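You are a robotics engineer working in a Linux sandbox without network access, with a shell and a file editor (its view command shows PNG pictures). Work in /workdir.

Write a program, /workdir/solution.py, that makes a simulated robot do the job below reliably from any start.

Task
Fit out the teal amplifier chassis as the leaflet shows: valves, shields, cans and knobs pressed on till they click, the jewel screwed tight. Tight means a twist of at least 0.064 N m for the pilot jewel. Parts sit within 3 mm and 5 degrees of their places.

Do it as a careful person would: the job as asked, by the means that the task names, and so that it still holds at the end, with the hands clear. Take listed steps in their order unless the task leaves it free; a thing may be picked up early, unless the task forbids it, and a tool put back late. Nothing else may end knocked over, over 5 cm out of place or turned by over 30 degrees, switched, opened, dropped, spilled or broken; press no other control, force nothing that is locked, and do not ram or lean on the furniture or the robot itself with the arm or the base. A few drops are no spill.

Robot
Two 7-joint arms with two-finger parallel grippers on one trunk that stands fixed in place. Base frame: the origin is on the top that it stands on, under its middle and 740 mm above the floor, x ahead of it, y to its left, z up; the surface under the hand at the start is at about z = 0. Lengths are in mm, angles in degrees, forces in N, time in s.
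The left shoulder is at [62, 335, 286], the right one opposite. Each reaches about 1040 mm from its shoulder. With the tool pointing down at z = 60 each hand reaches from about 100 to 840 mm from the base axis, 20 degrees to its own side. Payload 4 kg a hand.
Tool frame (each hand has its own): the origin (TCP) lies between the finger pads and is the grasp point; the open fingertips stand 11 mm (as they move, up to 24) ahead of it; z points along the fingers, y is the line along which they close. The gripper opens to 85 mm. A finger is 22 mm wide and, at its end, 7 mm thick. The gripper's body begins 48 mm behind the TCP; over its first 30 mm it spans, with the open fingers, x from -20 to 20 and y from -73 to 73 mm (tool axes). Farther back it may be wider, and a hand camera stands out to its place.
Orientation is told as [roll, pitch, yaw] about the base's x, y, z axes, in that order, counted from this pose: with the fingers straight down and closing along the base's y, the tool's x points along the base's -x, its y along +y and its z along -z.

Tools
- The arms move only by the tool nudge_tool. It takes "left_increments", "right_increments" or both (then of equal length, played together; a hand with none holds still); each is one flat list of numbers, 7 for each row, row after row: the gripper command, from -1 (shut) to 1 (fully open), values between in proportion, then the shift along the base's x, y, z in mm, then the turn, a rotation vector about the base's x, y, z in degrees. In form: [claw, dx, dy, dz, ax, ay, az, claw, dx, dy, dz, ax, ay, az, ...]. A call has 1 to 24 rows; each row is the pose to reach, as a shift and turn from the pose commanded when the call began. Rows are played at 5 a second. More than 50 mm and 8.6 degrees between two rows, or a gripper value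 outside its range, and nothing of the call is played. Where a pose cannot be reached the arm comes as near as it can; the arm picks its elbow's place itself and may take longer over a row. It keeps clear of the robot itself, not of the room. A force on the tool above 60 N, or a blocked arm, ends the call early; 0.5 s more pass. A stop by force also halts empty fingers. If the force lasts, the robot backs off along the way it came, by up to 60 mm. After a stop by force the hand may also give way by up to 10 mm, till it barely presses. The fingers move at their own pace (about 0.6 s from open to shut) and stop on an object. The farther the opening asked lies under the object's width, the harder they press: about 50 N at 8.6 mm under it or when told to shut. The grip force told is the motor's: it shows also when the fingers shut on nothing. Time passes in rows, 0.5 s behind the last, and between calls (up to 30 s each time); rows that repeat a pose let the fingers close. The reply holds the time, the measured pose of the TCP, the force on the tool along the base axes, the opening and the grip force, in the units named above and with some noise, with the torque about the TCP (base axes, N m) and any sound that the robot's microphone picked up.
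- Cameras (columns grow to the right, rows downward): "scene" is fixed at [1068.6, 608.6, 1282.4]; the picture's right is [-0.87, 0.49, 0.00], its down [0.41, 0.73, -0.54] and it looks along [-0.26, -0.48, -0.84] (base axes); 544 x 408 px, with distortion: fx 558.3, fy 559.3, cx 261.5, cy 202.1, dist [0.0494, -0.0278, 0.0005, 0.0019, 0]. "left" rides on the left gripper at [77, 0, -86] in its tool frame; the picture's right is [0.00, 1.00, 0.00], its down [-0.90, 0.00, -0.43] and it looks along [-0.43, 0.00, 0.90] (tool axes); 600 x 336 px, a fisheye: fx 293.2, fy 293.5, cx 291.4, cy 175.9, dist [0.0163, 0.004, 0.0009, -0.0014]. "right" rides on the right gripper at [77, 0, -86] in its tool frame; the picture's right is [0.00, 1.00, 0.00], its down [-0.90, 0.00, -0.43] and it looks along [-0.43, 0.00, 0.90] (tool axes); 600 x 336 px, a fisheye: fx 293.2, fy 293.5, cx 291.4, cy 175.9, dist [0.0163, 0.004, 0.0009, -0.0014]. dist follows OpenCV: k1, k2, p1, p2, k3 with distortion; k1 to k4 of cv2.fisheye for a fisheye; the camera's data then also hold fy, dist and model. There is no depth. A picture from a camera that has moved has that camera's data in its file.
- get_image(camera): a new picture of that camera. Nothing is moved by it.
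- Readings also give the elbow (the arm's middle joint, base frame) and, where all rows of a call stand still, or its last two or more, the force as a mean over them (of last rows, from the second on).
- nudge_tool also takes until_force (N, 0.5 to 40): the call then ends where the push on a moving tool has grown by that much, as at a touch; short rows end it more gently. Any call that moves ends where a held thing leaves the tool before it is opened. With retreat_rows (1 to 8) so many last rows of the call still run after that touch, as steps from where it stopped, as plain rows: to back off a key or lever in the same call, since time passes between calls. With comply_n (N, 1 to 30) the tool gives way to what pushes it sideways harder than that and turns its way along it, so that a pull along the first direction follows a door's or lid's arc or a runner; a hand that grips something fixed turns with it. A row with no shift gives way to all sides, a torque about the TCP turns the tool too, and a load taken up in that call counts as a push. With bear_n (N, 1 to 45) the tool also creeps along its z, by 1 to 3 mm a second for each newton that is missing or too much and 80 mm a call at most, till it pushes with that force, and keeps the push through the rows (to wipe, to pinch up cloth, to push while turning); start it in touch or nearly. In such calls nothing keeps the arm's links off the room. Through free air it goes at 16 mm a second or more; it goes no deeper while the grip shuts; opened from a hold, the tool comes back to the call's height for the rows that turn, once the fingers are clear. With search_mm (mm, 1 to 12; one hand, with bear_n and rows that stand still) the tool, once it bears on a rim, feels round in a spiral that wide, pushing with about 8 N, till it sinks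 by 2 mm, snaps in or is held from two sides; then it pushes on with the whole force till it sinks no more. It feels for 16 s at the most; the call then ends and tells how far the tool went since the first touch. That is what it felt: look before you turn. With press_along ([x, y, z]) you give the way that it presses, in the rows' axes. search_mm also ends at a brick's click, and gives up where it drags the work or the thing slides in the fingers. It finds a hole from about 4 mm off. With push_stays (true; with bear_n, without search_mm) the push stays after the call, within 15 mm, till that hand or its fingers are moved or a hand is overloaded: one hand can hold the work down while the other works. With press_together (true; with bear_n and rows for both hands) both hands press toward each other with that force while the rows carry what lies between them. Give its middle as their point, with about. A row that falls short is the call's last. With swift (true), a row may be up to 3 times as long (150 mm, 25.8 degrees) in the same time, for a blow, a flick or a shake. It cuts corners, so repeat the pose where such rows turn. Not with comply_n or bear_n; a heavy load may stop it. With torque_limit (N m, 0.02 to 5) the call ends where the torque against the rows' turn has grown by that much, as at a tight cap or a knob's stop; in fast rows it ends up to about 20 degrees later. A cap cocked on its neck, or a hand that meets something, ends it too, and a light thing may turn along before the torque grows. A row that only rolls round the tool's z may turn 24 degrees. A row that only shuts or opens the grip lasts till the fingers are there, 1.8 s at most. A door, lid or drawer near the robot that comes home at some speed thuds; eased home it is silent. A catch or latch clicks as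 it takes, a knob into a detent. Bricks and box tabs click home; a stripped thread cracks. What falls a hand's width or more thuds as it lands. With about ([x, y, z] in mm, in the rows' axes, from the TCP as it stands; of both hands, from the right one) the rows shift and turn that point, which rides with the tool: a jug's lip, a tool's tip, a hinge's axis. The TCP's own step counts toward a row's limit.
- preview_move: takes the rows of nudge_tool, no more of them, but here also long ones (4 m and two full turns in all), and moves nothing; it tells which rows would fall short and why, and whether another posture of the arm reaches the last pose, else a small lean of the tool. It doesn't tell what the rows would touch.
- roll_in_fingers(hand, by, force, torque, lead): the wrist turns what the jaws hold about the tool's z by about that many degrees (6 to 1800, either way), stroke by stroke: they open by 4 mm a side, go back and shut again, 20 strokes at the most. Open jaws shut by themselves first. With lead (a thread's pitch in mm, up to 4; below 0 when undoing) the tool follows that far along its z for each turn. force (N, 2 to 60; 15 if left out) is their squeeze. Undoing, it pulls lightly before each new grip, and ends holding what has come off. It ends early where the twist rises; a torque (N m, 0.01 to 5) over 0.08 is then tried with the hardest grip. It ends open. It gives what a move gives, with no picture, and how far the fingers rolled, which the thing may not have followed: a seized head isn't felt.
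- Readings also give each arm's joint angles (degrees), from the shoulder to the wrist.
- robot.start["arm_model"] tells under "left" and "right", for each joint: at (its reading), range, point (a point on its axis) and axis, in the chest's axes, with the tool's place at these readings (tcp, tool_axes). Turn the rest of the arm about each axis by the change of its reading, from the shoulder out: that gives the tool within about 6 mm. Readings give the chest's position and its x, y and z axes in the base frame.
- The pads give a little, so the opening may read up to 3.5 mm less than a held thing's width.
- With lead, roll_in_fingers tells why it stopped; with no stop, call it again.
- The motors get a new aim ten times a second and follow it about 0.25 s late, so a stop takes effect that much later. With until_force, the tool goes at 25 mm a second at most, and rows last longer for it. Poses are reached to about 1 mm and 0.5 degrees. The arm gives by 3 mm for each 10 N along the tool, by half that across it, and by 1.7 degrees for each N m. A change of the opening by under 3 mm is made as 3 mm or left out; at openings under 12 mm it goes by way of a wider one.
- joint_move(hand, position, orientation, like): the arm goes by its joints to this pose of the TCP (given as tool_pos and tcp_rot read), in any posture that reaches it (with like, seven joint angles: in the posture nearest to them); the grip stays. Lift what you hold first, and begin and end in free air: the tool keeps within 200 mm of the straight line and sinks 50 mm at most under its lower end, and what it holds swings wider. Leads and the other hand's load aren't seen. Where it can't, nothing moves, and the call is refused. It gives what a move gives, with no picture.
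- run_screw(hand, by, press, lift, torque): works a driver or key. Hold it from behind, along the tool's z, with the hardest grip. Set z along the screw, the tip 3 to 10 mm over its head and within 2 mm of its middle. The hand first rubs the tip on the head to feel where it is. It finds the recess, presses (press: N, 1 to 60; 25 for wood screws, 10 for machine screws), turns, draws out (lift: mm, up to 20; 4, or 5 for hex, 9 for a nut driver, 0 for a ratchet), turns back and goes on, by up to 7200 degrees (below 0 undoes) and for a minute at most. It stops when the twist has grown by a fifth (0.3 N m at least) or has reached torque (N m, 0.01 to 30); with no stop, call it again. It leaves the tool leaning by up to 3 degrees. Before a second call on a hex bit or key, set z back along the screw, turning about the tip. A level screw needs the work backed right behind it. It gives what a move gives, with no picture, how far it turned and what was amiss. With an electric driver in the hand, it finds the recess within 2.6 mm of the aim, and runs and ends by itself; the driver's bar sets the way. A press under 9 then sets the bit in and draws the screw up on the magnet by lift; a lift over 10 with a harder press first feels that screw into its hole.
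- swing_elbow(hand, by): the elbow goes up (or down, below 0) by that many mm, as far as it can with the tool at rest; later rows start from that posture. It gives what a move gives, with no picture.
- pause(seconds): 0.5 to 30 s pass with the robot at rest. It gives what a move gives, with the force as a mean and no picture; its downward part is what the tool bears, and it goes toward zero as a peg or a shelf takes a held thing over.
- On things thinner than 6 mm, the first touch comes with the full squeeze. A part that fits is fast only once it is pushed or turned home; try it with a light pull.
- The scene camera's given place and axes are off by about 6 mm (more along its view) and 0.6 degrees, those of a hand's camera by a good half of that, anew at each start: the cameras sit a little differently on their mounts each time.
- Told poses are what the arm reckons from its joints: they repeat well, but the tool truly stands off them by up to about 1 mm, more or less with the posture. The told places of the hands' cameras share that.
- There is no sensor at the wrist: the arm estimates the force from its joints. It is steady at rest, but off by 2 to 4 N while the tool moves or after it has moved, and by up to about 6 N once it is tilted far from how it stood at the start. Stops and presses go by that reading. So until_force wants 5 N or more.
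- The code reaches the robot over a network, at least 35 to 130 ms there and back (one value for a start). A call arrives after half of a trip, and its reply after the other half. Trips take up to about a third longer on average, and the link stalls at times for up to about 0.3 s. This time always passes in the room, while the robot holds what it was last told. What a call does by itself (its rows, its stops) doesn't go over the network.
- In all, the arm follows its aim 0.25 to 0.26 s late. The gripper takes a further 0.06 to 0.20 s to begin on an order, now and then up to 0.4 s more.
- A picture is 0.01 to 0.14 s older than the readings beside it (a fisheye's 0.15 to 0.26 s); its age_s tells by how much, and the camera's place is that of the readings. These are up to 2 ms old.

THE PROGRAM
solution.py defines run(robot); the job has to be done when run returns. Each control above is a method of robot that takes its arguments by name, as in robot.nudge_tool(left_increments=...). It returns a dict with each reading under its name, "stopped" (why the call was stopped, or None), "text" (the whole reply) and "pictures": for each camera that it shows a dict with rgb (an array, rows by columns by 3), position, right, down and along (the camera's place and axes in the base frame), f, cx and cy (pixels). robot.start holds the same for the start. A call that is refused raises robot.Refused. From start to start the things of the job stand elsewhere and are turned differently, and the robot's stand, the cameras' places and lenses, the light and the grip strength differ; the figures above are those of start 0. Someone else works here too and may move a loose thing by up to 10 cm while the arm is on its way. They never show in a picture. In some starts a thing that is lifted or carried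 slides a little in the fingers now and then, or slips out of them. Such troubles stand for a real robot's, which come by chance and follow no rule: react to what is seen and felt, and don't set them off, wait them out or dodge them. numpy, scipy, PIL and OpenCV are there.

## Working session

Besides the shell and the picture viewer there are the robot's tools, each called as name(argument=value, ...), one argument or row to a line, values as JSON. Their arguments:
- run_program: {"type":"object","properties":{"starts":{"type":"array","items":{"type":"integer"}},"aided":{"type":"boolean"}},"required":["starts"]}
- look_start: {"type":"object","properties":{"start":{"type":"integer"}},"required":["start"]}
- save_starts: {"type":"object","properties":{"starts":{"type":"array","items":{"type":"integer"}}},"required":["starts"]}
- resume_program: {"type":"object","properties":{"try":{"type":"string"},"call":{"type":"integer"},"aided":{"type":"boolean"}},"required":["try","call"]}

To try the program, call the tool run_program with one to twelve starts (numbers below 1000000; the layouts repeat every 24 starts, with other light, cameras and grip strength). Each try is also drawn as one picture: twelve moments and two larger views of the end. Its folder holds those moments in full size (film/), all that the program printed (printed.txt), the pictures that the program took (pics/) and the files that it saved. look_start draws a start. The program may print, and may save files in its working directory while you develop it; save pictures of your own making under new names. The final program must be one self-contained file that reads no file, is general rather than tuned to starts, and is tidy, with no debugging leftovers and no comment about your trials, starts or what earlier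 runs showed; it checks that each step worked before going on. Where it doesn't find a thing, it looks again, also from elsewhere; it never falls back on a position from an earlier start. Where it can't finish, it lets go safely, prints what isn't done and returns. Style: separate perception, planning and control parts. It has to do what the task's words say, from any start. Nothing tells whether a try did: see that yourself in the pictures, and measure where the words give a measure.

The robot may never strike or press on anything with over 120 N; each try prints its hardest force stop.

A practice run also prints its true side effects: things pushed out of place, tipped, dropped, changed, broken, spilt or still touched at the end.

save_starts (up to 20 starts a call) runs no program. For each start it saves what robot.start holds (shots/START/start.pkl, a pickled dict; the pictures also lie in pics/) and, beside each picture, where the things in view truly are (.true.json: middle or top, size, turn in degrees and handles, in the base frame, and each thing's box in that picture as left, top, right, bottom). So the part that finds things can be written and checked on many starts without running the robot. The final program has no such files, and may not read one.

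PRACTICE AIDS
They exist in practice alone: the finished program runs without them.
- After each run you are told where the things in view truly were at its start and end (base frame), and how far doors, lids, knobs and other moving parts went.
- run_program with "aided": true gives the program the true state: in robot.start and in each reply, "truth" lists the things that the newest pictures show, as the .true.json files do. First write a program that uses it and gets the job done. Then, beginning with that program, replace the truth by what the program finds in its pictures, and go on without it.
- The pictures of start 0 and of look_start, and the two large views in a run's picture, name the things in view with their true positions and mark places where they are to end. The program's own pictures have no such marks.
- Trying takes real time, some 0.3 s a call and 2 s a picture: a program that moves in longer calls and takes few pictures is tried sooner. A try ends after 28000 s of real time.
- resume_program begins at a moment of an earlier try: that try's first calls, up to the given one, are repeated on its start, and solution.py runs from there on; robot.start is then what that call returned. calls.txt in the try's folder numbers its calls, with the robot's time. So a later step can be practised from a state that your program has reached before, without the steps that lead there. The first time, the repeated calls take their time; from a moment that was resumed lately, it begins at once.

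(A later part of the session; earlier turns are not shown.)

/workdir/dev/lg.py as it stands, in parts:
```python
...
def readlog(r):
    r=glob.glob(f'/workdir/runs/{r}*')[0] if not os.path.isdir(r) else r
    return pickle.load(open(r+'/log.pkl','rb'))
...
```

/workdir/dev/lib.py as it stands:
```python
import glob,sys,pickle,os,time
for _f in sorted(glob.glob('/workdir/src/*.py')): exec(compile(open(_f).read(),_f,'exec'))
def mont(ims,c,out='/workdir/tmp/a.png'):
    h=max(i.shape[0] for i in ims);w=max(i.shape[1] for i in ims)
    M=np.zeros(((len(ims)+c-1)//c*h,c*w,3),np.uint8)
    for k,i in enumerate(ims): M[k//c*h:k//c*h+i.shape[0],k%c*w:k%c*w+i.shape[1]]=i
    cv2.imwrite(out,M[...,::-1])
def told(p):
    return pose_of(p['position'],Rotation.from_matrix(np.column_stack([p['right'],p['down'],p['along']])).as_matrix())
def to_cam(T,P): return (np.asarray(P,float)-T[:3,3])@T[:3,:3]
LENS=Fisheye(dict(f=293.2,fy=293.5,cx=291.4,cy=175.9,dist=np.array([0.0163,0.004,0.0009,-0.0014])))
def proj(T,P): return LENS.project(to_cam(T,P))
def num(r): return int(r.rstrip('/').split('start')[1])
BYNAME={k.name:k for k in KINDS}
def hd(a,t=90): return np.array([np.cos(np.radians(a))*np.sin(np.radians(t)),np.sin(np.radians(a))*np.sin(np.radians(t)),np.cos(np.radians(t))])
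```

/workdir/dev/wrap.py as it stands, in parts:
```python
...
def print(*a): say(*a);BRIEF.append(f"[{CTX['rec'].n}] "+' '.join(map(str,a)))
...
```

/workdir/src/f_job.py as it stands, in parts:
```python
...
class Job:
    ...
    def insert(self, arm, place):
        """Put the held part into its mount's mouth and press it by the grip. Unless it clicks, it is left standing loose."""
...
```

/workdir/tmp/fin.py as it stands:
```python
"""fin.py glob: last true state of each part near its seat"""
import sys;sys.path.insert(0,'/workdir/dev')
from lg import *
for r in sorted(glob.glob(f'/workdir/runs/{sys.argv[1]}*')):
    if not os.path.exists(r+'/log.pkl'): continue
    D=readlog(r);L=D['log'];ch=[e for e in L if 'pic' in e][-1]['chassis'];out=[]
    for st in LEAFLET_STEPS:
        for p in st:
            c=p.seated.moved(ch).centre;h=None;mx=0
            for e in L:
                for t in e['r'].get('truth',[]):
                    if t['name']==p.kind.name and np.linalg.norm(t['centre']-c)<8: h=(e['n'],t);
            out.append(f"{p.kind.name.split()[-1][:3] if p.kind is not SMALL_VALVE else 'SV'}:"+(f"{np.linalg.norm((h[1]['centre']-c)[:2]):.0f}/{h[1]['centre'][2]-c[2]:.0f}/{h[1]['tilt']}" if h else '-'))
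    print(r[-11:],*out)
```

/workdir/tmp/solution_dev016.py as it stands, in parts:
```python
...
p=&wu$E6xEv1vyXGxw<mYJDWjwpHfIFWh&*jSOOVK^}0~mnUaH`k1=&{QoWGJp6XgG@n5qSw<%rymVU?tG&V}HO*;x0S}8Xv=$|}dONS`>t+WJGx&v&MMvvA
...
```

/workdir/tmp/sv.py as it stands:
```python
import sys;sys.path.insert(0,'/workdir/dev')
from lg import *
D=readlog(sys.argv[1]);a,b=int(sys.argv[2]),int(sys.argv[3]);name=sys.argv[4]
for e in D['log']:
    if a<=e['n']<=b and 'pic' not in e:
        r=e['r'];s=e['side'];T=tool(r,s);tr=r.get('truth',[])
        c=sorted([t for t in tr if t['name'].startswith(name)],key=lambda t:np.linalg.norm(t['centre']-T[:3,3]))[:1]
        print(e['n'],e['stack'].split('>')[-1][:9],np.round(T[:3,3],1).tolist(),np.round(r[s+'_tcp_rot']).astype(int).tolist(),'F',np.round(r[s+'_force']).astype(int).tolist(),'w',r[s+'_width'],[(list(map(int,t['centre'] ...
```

```bash
cd /workdir
cat > tmp/cf.py <<'E'
import re,glob,collections,numpy as np
S=collections.defaultdict(list);N=collections.defaultdict(list)
for f in sorted(glob.glob('/workdir/runs/04[36]_*/trace.txt')+glob.glob('/workdir/runs/052_*/trace.txt')+glob.glob('/workdir/runs/033_*/trace.txt')):
    kind=None
    for l in open(f):
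        if m:=re.search(r'PICK \w+ (\w+ \w+) .*lean (\d+) grip (\d+).*-> (.*)',l): kind,grip=m[1],int(m[3]);fin='SEAT' in m[4]
        elif 'FASTEN' in l: fin=False
        elif 'pushes' in l and kind and fin:
            P=re.findall(r'\[(-?[\d.]+),(-?[\d.]+),(-?[\d.]+)\]@(-?\d+)/(\d+)(S?)',l)
            if not P: continue
            s=[p for p in P if p[5]]
            if s: S[kind].append((int(s[0][3]),len(P),grip))
            else: N[kind].append((f[-18:-10],grip,[(p[2],p[3]) for p in P[-3:]]))
for k,v in S.items():
    F=np.array([q[0] for q in v]);print(k,len(v),'force at snap pct',np.percentile(F,[0,25,50,75,90,97,100]).round(),'no snap',len(N[k]),'| dabs>3:',sum(q[1]>3 for q in v))
for k in ('small valve','rectifier valve','power valve'):
    for q in N[k]: print(k[:5],q)
print(sorted(collections.Counter((q[2],q[1]>3) for q in S['small valve']).items()))
E
python3 tmp/cf.py | cut -c1-200; grep -h -A7 "PICK .* small valve.*SEAT" runs/04[36]_*/trace.txt runs/052_*/trace.txt | grep -E "pushes ([4-9]|1[0-9]) " | cut -d']' -f2- | cut -c1-230
```

```text
power valve 98 force at snap pct [12. 16. 18. 19. 19. 21. 32.] no snap 7 | dabs>3: 16
rectifier valve 49 force at snap pct [12. 16. 17. 18. 19. 20. 21.] no snap 0 | dabs>3: 7
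small valve 145 force at snap pct [10. 13. 15. 16. 17. 18. 24.] no snap 6 | dabs>3: 28
valve shield 133 force at snap pct [ 2. 21. 25. 29. 32. 35. 36.] no snap 26 | dabs>3: 24
capacitor can 89 force at snap pct [ 0. 22. 25. 31. 35. 37. 38.] no snap 16 | dabs>3: 23
control knob 184 force at snap pct [15. 24. 28. 32. 36. 38. 39.] no snap 6 | dabs>3: 0
small ('_start83', 60, [('65.5', '16'), ('65.7', '15'), ('65.3', '17')])
small ('_start98', 60, [('61.7', '15'), ('60.5', '27')])
small ('start122', 60, [('63.8', '17'), ('62.1', '19'), ('63.7', '14')])
small ('start122', 60, [('61.9', '16'), ('61.9', '26'), ('62.1', '44')])
small ('start144', 60, [('61.5', '16'), ('61.4', '28'), ('61.4', '42')])
small ('start146', 60, [('62.6', '16'), ('62.5', '28'), ('61.2', '43')])
power ('_start76', 30, [('71.6', '15'), ('71.7', '15'), ('71.5', '14')])
power ('_start76', 30, [('71.6', '14'), ('71.6', '14'), ('71.6', '16')])
power ('_start80', 60, [('68.3', '15'), ('68.0', '16'), ('67.9', '16')])
power ('_start92', 0, [('67.6', '17'), ('67.8', '17'), ('67.3', '14')])
power ('start138', 45, [('67.4', '15'), ('66.2', '15'), ('67.1', '16')])
power ('start159', 60, [('70.4', '15'), ('70.7', '17'), ('70.8', '14')])
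power ('start159', 60, [('70.6', '16'), ('70.4', '15'), ('70.6', '15')])
[((0, False), 11), ((0, True), 3), ((15, False), 6), ((15, True), 1), ((30, False), 4), ((45, False), 24), ((45, True), 3), ((60, False), 72), ((60, True), 21)]
   pushes 5 [124.9,3.5,64.0]@15/4 [126.2,2.3,67.5]@15/3 [124.8,3.6,63.9]@15/5 [124.7,3.3,61.7]@18/5S [124.6,3.3,61.7]@1/0S
   pushes 8 [61.3,0.7,63.1]@15/5 [60.9,0.7,63.1]@28/7 [60.4,-4.5,63.3]@15/1 [59.3,1.1,63.2]@16/3 [61.7,-1.4,63.1]@16/4 [62.7,2.5,56.1]@11/2S [62.7,2.5,56.1]@11/2S [62.7,2.5,56.1]@-1/1S
   pushes 5 [63.7,3.4,64.1]@16/4 [63.8,2.1,64.4]@16/4 [61.1,2.5,61.1]@14/5 [60.9,3.3,57.2]@12/3S [60.8,3.3,57.1]@1/3S
   pushes 4 [-1.0,0.0,65.0]@16/3 [-0.6,3.6,61.4]@15/6 [-0.8,3.4,57.7]@15/3S [-0.7,3.5,57.7]@2/0S
   pushes 5 [121.9,3.3,64.8]@15/2 [123.5,3.8,64.8]@16/1 [124.6,1.1,61.2]@16/4 [124.6,1.2,57.7]@14/3S [124.7,1.2,57.7]@-1/3S
   pushes 5 [62.0,1.4,63.6]@15/3 [63.3,3.2,66.8]@16/6 [62.1,1.7,60.0]@12/3S [62.1,1.7,60.0]@12/3S [62.0,1.7,60.1]@0/2S
   pushes 5 [60.9,0.7,63.5]@17/4 [60.3,1.6,63.3]@17/5 [63.5,2.2,59.7]@14/4 [63.5,2.1,56.3]@13/3S [63.5,2.2,56.3]@-2/1S
   pushes 4 [-0.2,0.7,64.5]@16/4 [-1.1,2.9,61.3]@14/1 [-1.3,2.8,57.6]@14/2S [-1.3,2.9,57.6]@2/3S
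   pushes 4 [60.4,2.4,63.9]@17/3 [62.9,2.9,56.7]@11/2S [62.9,2.9,56.7]@11/2S [62.9,2.9,56.7]@1/1S
   pushes 7 [124.9,3.1,62.1]@17/6 [125.0,3.0,62.1]@29/5 [118.9,4.0,63.7]@15/3 [124.7,2.8,62.4]@16/4 [122.0,2.2,63.8]@17/4 [125.1,2.9,62.1]@19/6 [123.6,0.6,63.7]@14/3
   pushes 4 [1.6,3.5,67.8]@15/3 [0.2,0.3,63.9]@16/5 [0.3,0.4,60.6]@17/3S [0.3,0.5,60.6]@2/3S
   pushes 6 [-0.9,3.8,68.3]@15/3 [0.6,1.8,68.6]@15/3 [-2.6,3.8,68.7]@16/2 [0.9,4.5,64.9]@16/3 [0.9,4.4,61.3]@14/1S [0.9,4.4,61.3]@3/2S
   pushes 6 [61.2,3.4,68.1]@16/3 [62.4,2.3,68.0]@17/2 [59.8,2.1,68.1]@17/2 [63.4,4.9,64.4]@15/2 [63.3,5.0,61.2]@17/1S [63.3,4.9,61.3]@-0/3S
   pushes 4 [124.8,2.4,63.3]@14/3 [125.6,1.3,62.6]@16/5 [125.6,2.4,59.7]@16/2S [125.6,2.5,59.7]@2/0S
   pushes 6 [60.9,1.0,63.6]@16/3 [60.1,1.9,63.6]@16/2 [62.4,-0.3,63.7]@16/3 [63.0,2.6,60.0]@15/4 [62.9,2.5,56.5]@19/2S [62.9,2.6,56.5]@2/2S
   pushes 6 [122.5,0.7,64.2]@17/5 [122.0,2.8,64.1]@16/4 [123.8,-0.5,64.1]@16/2 [125.1,3.3,60.2]@15/6 [125.0,3.5,57.0]@17/2S [125.0,3.5,57.0]@0/1S
   pushes 6 [1.4,2.3,61.4]@17/4 [1.4,2.3,61.3]@27/5 [3.1,-3.1,64.6]@15/3 [1.9,2.4,61.5]@16/4 [1.9,2.4,61.4]@28/6 [1.7,2.3,61.4]@42/6
   pushes 5 [61.4,2.7,63.5]@15/2 [62.8,4.2,67.3]@17/2 [61.1,3.0,63.6]@16/3 [61.2,3.1,60.0]@16/3S [61.2,3.1,60.1]@1/5S
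   pushes 6 [125.0,2.8,62.7]@16/5 [125.0,2.9,62.5]@27/4 [118.1,4.2,64.4]@16/2 [124.9,2.4,62.6]@16/3 [124.9,2.4,62.5]@28/5 [125.0,2.4,61.2]@43/6
```

```bash
cd /workdir && cat > tmp/hist.py <<'E'
import sys;sys.path.insert(0,'/workdir/dev')
from lg import *
D=readlog(sys.argv[1]);name=sys.argv[2];xy=np.array(list(map(float,sys.argv[3:5])));last=None
for e in D['log']:
    c=[t for t in e['r'].get('truth',[]) if t['name'].startswith(name) and np.linalg.norm(t['centre'][:2]-xy)<8 and t['centre'][2]<112]
    if c:
        s=(list(map(int,c[0]['centre'])),c[0].get('tilt'))
        if s!=last: print(e['n'],e['side'][0],e['stack'],s,[l for l in e['r']['text'].splitlines() if l.startswith('heard')] if 'text' in e['r'] else '')
        last=s
E
python3 tmp/hist.py 052_start138 power 550 90 | tail -12; grep -n "PICK.*power" -A6 runs/052_start138/trace.txt | grep -E "PICK|pushes" | cut -c1-230; python3 tmp/fin.py 052 2>&1 | cut -c1-200 | tail -14
```

```text
566 l recover>clear_hand ([550, 90, 106], 1) []
647 l insert>find_mouth>dab ([550, 89, 106], 1) []
697 r pick ([550, 90, 106], 1) []
706 r insert>find_mouth>dab ([550, 89, 106], 1) []
715 r insert ([550, 90, 106], 1) []
717 r insert ([551, 90, 106], 1) []
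760 r pick ([550, 90, 106], 1) []
773 r insert>find_mouth>dab ([551, 90, 106], 1) []
800 r insert>find_mouth>dab ([550, 90, 106], 1) []
803 r insert>find_mouth>dab ([551, 90, 106], 1) []
804 r insert>find_mouth>dab ([550, 90, 106], 1) []
944 r insert ([551, 90, 106], 1) []
8:[134 t294] PICK left power valve [525.0, 268.0, 59.0] err [0.2, -1.6, -1.5] tilt 0/0 sure 3.6 lean 0 grip 0 merit 13.1 -> SEAT
12-[170 t346]   pushes 5 [11.7,65.2,68.1]@15/4 [9.6,65.4,68.3]@15/3 [13.4,64.7,61.1]@18/5 [13.6,64.9,57.4]@21/5S [13.6,64.9,57.4]@1/2S
13:[178 t365] PICK right power valve [521.0, -440.0, 18.0] err [1.6, 0.2, 0.5] tilt 90/93 sure 3.4 lean 0 grip 90 merit 5.8 -> ('LIE', [762.0, -289.0, 30.0])
15:[198 t400] PICK right power valve [764.0, -290.0, 30.0] err [2.8, -2.0, 0.5] tilt 90/93 sure 3.4 lean 45 grip 45 merit 9.5 -> SEAT
19-[262 t487]   pushes 7 [81.0,64.1,67.5]@16/4 [79.6,65.6,66.8]@15/4 [76.8,61.9,65.9]@29/6 [79.7,63.2,66.8]@15/4 [81.5,64.7,67.4]@15/4 [77.5,63.0,66.2]@15/4 [81.1,66.3,67.1]@16/3
52_start135 val:1/1/0 val:1/1/0 val:0/1/0 SV:1/1/0 SV:1/1/0 SV:0/1/0 shi:1/0/0 shi:1/0/0 shi:1/0/0 can:0/1/0 can:0/1/0 jew:- kno:1/0/0 kno:1/0/0 kno:1/0/0 kno:0/0/0
52_start138 val:1/1/0 val:1/1/0 val:0/2/1 SV:1/1/0 SV:1/1/1 SV:1/1/1 shi:1/0/0 shi:1/0/0 shi:1/0/0 can:1/1/0 can:1/1/0 jew:- kno:1/0/0 kno:1/0/0 kno:1/0/0 kno:1/0/0
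52_start139 val:0/1/0 val:1/1/0 val:0/1/0 SV:0/1/0 SV:0/1/0 SV:1/1/0 shi:0/0/0 shi:0/0/0 shi:1/0/0 can:1/1/0 can:0/1/0 jew:- kno:1/0/0 kno:1/0/0 kno:0/0/0 kno:0/0/0
52_start140 val:1/1/0 val:1/1/0 val:0/1/0 SV:1/1/0 SV:1/1/0 SV:0/1/0 shi:1/0/0 shi:1/0/0 shi:0/0/0 can:1/1/0 can:1/1/0 jew:- kno:1/0/0 kno:1/0/0 kno:1/0/0 kno:0/0/0
52_start141 val:1/1/0 val:2/1/0 val:1/1/0 SV:2/1/0 SV:1/1/1 SV:1/1/0 shi:2/0/0 shi:1/0/0 shi:1/0/0 can:1/1/0 can:1/1/0 jew:- kno:2/0/0 kno:2/0/0 kno:1/0/0 kno:1/0/0
52_start142 val:0/1/0 val:1/1/0 val:1/1/0 SV:0/1/1 SV:1/1/0 SV:1/1/0 shi:0/0/0 shi:1/0/0 shi:1/0/0 can:1/1/0 can:1/1/0 jew:- kno:0/0/0 kno:0/0/0 kno:1/0/0 kno:1/0/0
52_start143 val:1/1/0 val:1/1/0 val:1/1/0 SV:1/1/0 SV:1/1/0 SV:0/1/1 shi:1/0/0 shi:1/0/0 shi:0/0/0 can:0/1/0 can:1/1/0 jew:- kno:1/0/0 kno:1/0/0 kno:1/0/0 kno:1/0/0
52_start144 val:1/1/0 val:1/1/0 val:1/1/0 SV:0/1/1 SV:1/1/0 SV:0/1/1 shi:1/0/0 shi:1/0/0 shi:1/0/0 can:1/1/0 can:1/1/0 jew:- kno:1/0/0 kno:1/0/0 kno:1/0/0 kno:1/0/0
52_start145 val:1/1/0 val:1/1/0 val:1/1/0 SV:0/1/1 SV:1/1/1 SV:1/1/1 shi:0/0/0 shi:0/0/0 shi:1/0/0 can:1/1/0 can:- jew:- kno:- kno:- kno:- kno:-
52_start146 val:1/1/0 val:1/1/0 val:1/1/0 SV:0/1/0 SV:1/1/0 SV:1/1/0 shi:0/0/0 shi:1/0/0 shi:1/0/0 can:0/1/0 can:1/1/0 jew:- kno:1/0/0 kno:1/0/0 kno:1/0/0 kno:1/0/0
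52_start159 val:2/1/0 val:2/1/0 val:1/1/0 SV:2/1/0 SV:2/1/1 SV:2/1/0 shi:2/0/0 shi:2/0/0 shi:2/0/0 can:2/1/0 can:1/1/0 jew:- kno:2/0/0 kno:2/0/0 kno:2/0/0 kno:1/0/0
52_start163 val:1/1/0 val:1/1/0 val:0/1/0 SV:1/1/0 SV:1/1/0 SV:1/1/0 shi:1/0/0 shi:1/0/0 shi:1/0/0 can:1/1/0 can:1/1/0 jew:- kno:1/0/0 kno:1/0/0 kno:0/0/0 kno:1/0/0
```

```bash
cd /workdir && python3 tmp/hist.py 052_start138 power 550 90 | head -14 | cut -c1-120; sed -n 16,26p runs/052_start138/trace.txt | cut -c1-250; python3 tmp/sv.py 052_start138 264 285 power | cut -c1-130
```

```text
287 r insert>find_mouth>dab ([555, 91, 111], 7) []
289 r insert>find_mouth>dab ([555, 91, 110], 7) []
291 r insert>find_mouth>dab ([555, 91, 109], 7) []
293 r insert>find_mouth>dab ([554, 90, 109], 7) []
297 r insert ([554, 90, 109], 6) []
299 r insert ([553, 90, 106], 6) []
300 r insert ([553, 90, 106], 5) ['heard: snap']
339 l insert>let_go ([553, 90, 106], 4) []
379 l insert>find_mouth>dab ([552, 90, 106], 4) []
453 l insert>find_mouth>dab ([552, 90, 106], 3) []
548 l insert>let_go ([551, 90, 106], 1) []
566 l recover>clear_hand ([550, 90, 106], 1) []
647 l insert>find_mouth>dab ([550, 89, 106], 1) []
697 r pick ([550, 90, 106], 1) []
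[207 t420]   held err [0.9, -0.3, -1.6] tilt 0/3 
[207 t420]   refit True [0.2, -0.2] 90.0
[209 t423]   held err [0.5, -0.4, -1.7] tilt 0/3 
[262 t487]   pushes 7 [81.0,64.1,67.5]@16/4 [79.6,65.6,66.8]@15/4 [76.8,61.9,65.9]@29/6 [79.7,63.2,66.8]@15/4 [81.5,64.7,67.4]@15/4 [77.5,63.0,66.2]@15/4 [81.1,66.3,67.1]@16/3
[264 t489]   held err [0.0, -0.2, -1.9] tilt 0/10 
[264 t489]   refit True [0.4, -0.7] 89.9
[266 t493]   held err [0.2, 0.1, -1.0] tilt 0/10 
[302 t536]   pushes 5 [82.1,63.4,67.3]@16/5 [81.7,65.4,67.1]@16/4 [80.5,60.3,62.2]@16/4 [80.4,60.4,60.6]@28/5 [80.5,59.9,57.4]@32/9S
[315 t578] PICK left small valve [496.0, 423.0, 10.0] err [0.0, -1.3, 0.0] tilt 90/90 sure 3.6 lean 30 grip 60 merit 6.4 -> SEAT
[326 t610]   held err [-0.5, -0.4, -3.2] tilt 1/0 
[326 t610]   refit True [-0.2, 0.1] 89.9
265 travel [538.4, 90.0, 138.7] [0, -45, 0] F [-2, 2, 1] w 35.7 [([551, 90, 128], 10)]  
267 dab [537.8, 92.8, 131.0] [0, -45, 0] F [-3, 2, 3] w 35.7 [([550, 92, 121], 10)]  
268 dab [537.9, 92.9, 126.7] [0, -45, 0] F [-2, 2, 3] w 35.7 [([550, 92, 117], 10)]  
269 dab [538.3, 92.9, 125.6] [0, -45, 0] F [-3, 0, 6] w 35.7 [([551, 92, 115], 10)]  
270 dab [538.7, 92.9, 125.6] [0, -46, 0] F [-3, 0, 10] w 35.7 [([551, 92, 115], 9)]  
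271 dab [539.3, 92.7, 125.4] [0, -46, 0] F [-3, -1, 13] w 35.7 [([552, 92, 115], 9)]  
272 dab [539.4, 92.6, 125.4] [0, -46, 0] F [-4, -2, 16] w 35.7 [([552, 92, 115], 9)]  
273 dab [539.4, 92.5, 125.4] [0, -46, 0] F [-2, 1, 2] w 35.7 [([552, 92, 115], 9)]  
274 lift [538.8, 92.6, 130.5] [0, -46, 0] F [-2, 2, 0] w 35.7 [([552, 92, 120], 9)]  
275 dab [535.4, 93.1, 131.2] [0, -45, 0] F [-1, 1, 0] w 35.7 [([548, 92, 121], 10)]  
276 dab [535.5, 92.8, 126.9] [0, -45, 0] F [-1, 2, 1] w 35.7 [([548, 92, 117], 10)]  
277 dab [536.3, 92.5, 125.6] [0, -46, 0] F [-1, 0, 6] w 35.7 [([549, 92, 115], 10)]  
278 dab [536.8, 92.6, 125.5] [0, -46, 0] F [-2, -1, 10] w 35.7 [([549, 92, 115], 9)]  
279 dab [536.8, 92.4, 125.4] [0, -46, 0] F [-2, -1, 14] w 35.7 [([549, 92, 115], 9)]  
280 dab [537.3, 92.3, 125.2] [0, -46, 0] F [-3, -2, 16] w 35.7 [([550, 92, 115], 9)]  
281 dab [537.4, 92.4, 125.3] [0, -46, 0] F [-1, 1, 2] w 35.7 [([550, 92, 115], 9)]  
282 lift [537.0, 92.3, 131.2] [0, -46, 0] F [-1, 2, 1] w 35.7 [([550, 92, 121], 9)]  
283 dab [541.0, 91.8, 130.8] [0, -45, 0] F [-1, 2, 1] w 35.7 [([553, 91, 120], 10)]  
284 dab [540.8, 91.1, 127.2] [0, -45, 0] F [-1, 2, 1] w 35.7 [([553, 91, 117], 10)]  
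285 dab [541.8, 91.1, 124.1] [0, -45, 0] F [0, 1, 4] w 35.7 [([554, 91, 114], 10)]  
```

```bash
cd /workdir && ls && wc -l src/*.py && cmp solution.py tmp/sol_052.py && echo same
```

```text
__pycache__
build.py
data
dev
nets
pics
runs
shots
solution.py
src
start0
tmp
trace.txt
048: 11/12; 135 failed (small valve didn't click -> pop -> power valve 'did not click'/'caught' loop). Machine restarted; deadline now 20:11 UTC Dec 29
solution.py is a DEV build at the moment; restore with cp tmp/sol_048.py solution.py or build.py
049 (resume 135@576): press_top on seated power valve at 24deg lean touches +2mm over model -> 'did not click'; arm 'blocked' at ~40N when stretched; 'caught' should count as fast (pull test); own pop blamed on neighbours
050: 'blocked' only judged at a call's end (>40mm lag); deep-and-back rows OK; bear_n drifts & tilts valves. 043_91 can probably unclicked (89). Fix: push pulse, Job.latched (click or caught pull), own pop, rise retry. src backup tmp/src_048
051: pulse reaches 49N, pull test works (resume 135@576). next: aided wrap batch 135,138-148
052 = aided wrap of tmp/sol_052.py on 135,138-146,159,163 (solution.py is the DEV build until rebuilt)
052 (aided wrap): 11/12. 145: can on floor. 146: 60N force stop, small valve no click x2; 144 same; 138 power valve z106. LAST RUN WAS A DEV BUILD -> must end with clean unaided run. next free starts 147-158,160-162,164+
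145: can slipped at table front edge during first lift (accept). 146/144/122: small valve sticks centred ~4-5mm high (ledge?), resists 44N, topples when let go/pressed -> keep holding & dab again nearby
   262 src/a_models.py
    49 src/b1_camera.py
    60 src/b2_network.py
   136 src/b3_view.py
   167 src/b4_fit.py
   171 src/b5_bench.py
    90 src/c_kinematics.py
   105 src/d1_routes.py
   164 src/d2_grasps.py
   125 src/d3_planner.py
   231 src/e_control.py
   463 src/f_job.py
   666 src/z_weights.py
  2689 total
same
```

```bash
cd /workdir && cat src/e_control.py
```

```text
# ======================================================================================
# Control
# ======================================================================================

class Setback(Exception):
    """A step that did not go as planned."""


class Arm:
    """One arm with its gripper and its camera.

    `held` is the part in its fingers, in the tool's frame. `aim` is the commanded pose while the tool
    presses on something; otherwise moves are reckoned from the measured pose. `pops` tells where
    the hand was when a part was heard to come off its mount.
    """

    TOUCH, CATCH = 8.0, 12.0
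    GIVE, MOST_LAG = 0.3, 33.0
    SAFE_HEIGHT = 380.0

    def __init__(self, robot, side):
        self.robot, self.side, self.reply = robot, side, robot.start
        self.model, self.camera = robot.start["arm_model"][side], Camera()
        self.opening, self.held, self.aim = FULL_OPENING, None, None
        self.unloaded, self.sounds, self.pops = np.zeros(3), "", []

    def reading(self, name):
        return self.reply[f"{self.side}_{name}"]

    @property
    def pose(self):
        rotation = Rotation.from_euler("xyz", self.reading("tcp_rot"), degrees=True).as_matrix() @ TOOL_DOWN
        return pose_of(self.reading("tool_pos"), rotation)

    @property
    def commanded(self):
        return self.pose if self.aim is None else self.aim

    @property
    def load(self):
        return self.reading("force") - self.unloaded

    @property
    def twist(self):
        """The last joint's angle, counted about the tool's z."""
        return np.sign(np.dot(self.model["axis"][6], self.model["tool_axes"][2])) * self.reading("joint angles")[6]

    @property
    def sag(self):
        """How far the elbow is below its top, where routes are planned to have it."""
        return Posture(self.side, self.pose).elbow[2] - self.reading("elbow")[2]

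    @property
    def is_tangled(self):
        """Whether the shoulder or the wrist is turned inside out."""
        joints = self.reading("joint angles")
        return joints[1] < 0 or joints[5] < 0

    @property
    def spheres(self):
        return hand_spheres(max(self.reading("width"), self.opening), self.held)

    @property
    def foot(self):
        return self.held.moved(self.pose).at(0)

    @property
    def is_holding(self):
        """Whether the fingers are as far apart as the held part needs."""
        if self.held is None:
            return False
        slack = self.reading("width") - self.held.span([0, 1, 0])
        return self.held.kind.width - 2 * self.held.kind.radius - 6 < slack < 3

    def is_at(self, goal, distance=2.0, angle=1.5):
        offset = np.linalg.inv(goal) @ self.pose
        return np.linalg.norm(offset[:3, 3]) < distance and np.linalg.norm(turn_vector(offset[:3, :3])) < angle

    def order(self, control, **arguments):
        before = self.pose
        try:
            self.reply = getattr(self.robot, control)(**arguments)
        except self.robot.Refused as refusal:
            raise Setback(f"the robot refused: {refusal}") from None
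        heard = "".join(line for line in self.reply["text"].splitlines() if line.startswith("heard"))
        self.sounds, self.aim = self.sounds + heard, None
        if "pop" in heard:
            self.pops.append((np.array([before, self.pose]), self.spheres))

    def view(self, distance, with_held=False):
        picture = self.robot.get_image(camera=self.side)["pictures"][self.side]
        return View(picture, self.camera, self.reading("width"), distance, None if with_held else self.held)

    def play(self, poses, keep_aim=False, **options):
        """Play poses as rows. False if the robot stopped before their end."""
        for first in range(0, len(poses), 24):
            chunk, here = np.asarray(poses[first:first + 24]), self.commanded
            rows = np.column_stack([np.full(len(chunk), 2 * self.opening / FULL_OPENING - 1), chunk[:, :3, 3] - here[:3, 3],
                                    turn_vector(chunk[:, :3, :3] @ here[:3, :3].T)])
            self.order("nudge_tool", **{f"{self.side}_increments": rows.ravel().tolist()}, **options)
            if self.reply["stopped"]:
                return False
            self.aim = chunk[-1] if keep_aim else None
        return True

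    def follow(self, legs):
        """Go along the legs of a route, with a short rest at each corner: briskly, but slower when coming down low."""
        poses, was_tangled = [self.pose], self.is_tangled
        for leg in legs:
            sinking = (np.diff(leg[:, 2, 3], prepend=leg[0, 2, 3]) < -5) & (leg[:, 2, 3] < 210)
            for pose in (*leg[sinking | (np.arange(len(leg))[::-1] % 3 == 0)], leg[-1]):
                poses += list(glide(poses[-1], pose, 42, 8))
        done = 1
        while done < len(poses):
            stage = self.before_elbow_sinks(poses[done:done + 24])
            if not self.play(stage) or not self.is_at(stage[-1], 4, 1.3) or self.is_tangled and not was_tangled:
                return
            self.raise_elbow()
            done += len(stage)

    def before_elbow_sinks(self, poses):
        """The poses up to where the elbow would have drifted too low, as the joints take the shortest way."""
        joints, limit = np.array(self.reading("joint angles")), max(self.sag, 0) + 40
        for count, goal in enumerate(poses):
            for _ in range(2):
                pose, axes, points = self.links_at(joints)
                jacobian = np.vstack([np.radians(np.cross(axes, pose[:3, 3] - points).T), axes.T])
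                error = np.append(goal[:3, 3] - pose[:3, 3], turn_vector(goal[:3, :3] @ pose[:3, :3].T))
                joints = joints + np.linalg.pinv(jacobian) @ error
            if count > 2 and Posture(self.side, goal).elbow[2] - points[3, 2] > limit:
                return poses[:count]
        return poses

    def raise_elbow(self):
        if self.sag > 15 and not self.is_tangled:
            with contextlib.suppress(Setback):
                self.order("swing_elbow", hand=self.side, by=float(self.sag))

    def links_at(self, joints):
        """For some joint angles: the tool's pose, the joints' axes and a point on each."""
        points, axes = np.array(self.model["point"]), np.array(self.model["axis"])
        rotations = turn(axes, joints - self.model["at"])
        chest = pose_of(self.reply["chest position"], np.transpose(self.reply["chest axes"]))
        steps = pose_of(points - dot(rotations, points[:, None]), rotations)
        links = np.array(list(itertools.accumulate(steps, np.matmul, initial=chest))[1:])
        return (links[-1] @ pose_of(self.model["tcp"], np.transpose(self.model["tool_axes"])),
                dot(links[:, :3, :3], axes[:, None]), apply(links, points[:, None])[:, 0])

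    def move_joints(self, pose, joints):
        orientation = Rotation.from_matrix(pose[:3, :3] @ TOOL_DOWN).as_euler("xyz", degrees=True)
        with contextlib.suppress(Setback):
            self.order("joint_move", hand=self.side, position=pose[:3, 3].tolist(), orientation=orientation.tolist(),
                       like=np.asarray(joints).tolist())

    def untangle(self):
        """Raise the arm, and there turn it, by short moves of its joints, into the posture that routes are planned for."""
        self.rise(max(self.SAFE_HEIGHT - self.pose[2, 3], 0))
        present = np.array(self.reading("joint angles"))
        raised = np.array([0, 18, 0, 80, 0, 35, 0])
        for start, goal in itertools.pairwise((present, raised + present * (raised == 0), raised)):
            for joints in np.linspace(start, goal, int(abs(goal - start).max() / 30) + 2)[1:]:
                self.move_joints(self.links_at(joints)[0], joints)

    def relax(self):
        """Take any push off the tool."""
        if not self.is_at(self.commanded, 1.2, 180):
            self.play([*glide(self.commanded, self.pose, 20), self.pose], keep_aim=True)

    def rise(self, height):
        """Go straight up, and on if a thing leaves the fingers on the way."""
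        self.relax()
        goal = shifted(self.pose, UP * height)
        for _ in range(2):
            self.follow([within_reach(self.side, glide(self.pose, goal, 6))])
            if "left the tool" not in str(self.reply["stopped"]):
                break

    def lift_to(self, level):
        """Lift the relaxed tool straight up to a level, gently at first. False if what it holds is caught."""
        root = np.sqrt(max(level - self.commanded[2, 3], 1))
        rises = np.linspace(0, root, 1 + int(2.5 * root))[1:] ** 2
        poses = within_reach(self.side, shifted(self.commanded, UP * rises[:, None]))
        return self.play(poses, keep_aim=True, until_force=min(self.CATCH + max(self.load[2], 0), 40))

    def feel_to(self, goal, step=4.0, force=TOUCH, **options):
        """Go straight to a pose but stop at a touch. Returns how far short of it the tool is."""
        self.play(glide(self.commanded, goal, step), until_force=force, **options)
        return np.linalg.norm(self.pose[:3, 3] - goal[:3, 3])

    def set_opening(self, opening):
        self.relax()
        self.opening = float(min(opening, FULL_OPENING))
        self.play([self.commanded] * 2)

    def tare(self):
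        """Take the present force as that of the free tool, and forget what was heard."""
        self.unloaded, self.sounds = np.array(self.reading("force")), ""

    def push(self, force, floor):
        """Push down, giving way to the sides, till something snaps in, the force is reached or the TCP is down at a height.

        A stretched arm is soft, and a call must not end with the tool lagging far behind its aim. So the last
        of the force may come from a stroke that goes deeper and comes back.
        """
        for _ in range(25):
            load, lag = self.load, self.commanded[:3, 3] - self.pose[:3, 3]
            if "snap" in self.sounds or load[2] > force - 2 or self.pose[2, 3] < floor:
                break
            if last := np.linalg.norm(lag) > self.MOST_LAG:
                step, shares = lag * (force / max(load[2], 0.55 * force) - 1), (0.3, 0.6, 0.8, 1, 1, 1, 0.5, 0)
            else:
                sideways = unit(load * (1 - UP)) * max(np.hypot(*load[:2]) - 2.5, 0)
                step, shares = self.GIVE * (0.8 * sideways - np.clip(force - load[2] + 2, 7, 14) * UP), (0.5, 1, 1)
            if not self.play([shifted(self.commanded, step * share) for share in shares], keep_aim=True) or last:
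                break

    def feel_round(self, radius, force):
        """Rub the held part on what it touches, in a spiral, till it sinks in. The tool ends relaxed, even if it doesn't."""
        self.play([self.commanded] * 5, bear_n=force, search_mm=radius, press_along=[0, 0, -1])
        if "now the measured one" not in str(self.reply["stopped"]):
            self.move_joints(self.pose, self.reading("joint angles"))

    def roll(self, angle, torque):
        """Screw what stands between the fingers. Returns the angle turned and whether the twist has risen to the torque."""
        self.order("roll_in_fingers", hand=self.side, by=float(angle), force=15, torque=torque, lead=1)
        self.opening, why = self.reading("width"), self.reply["stopped"]
        if why and "torque asked" not in why:
            raise Setback(f"the screwing stopped: {why}")
        return self.reply["fingers rolled"], bool(why)
```

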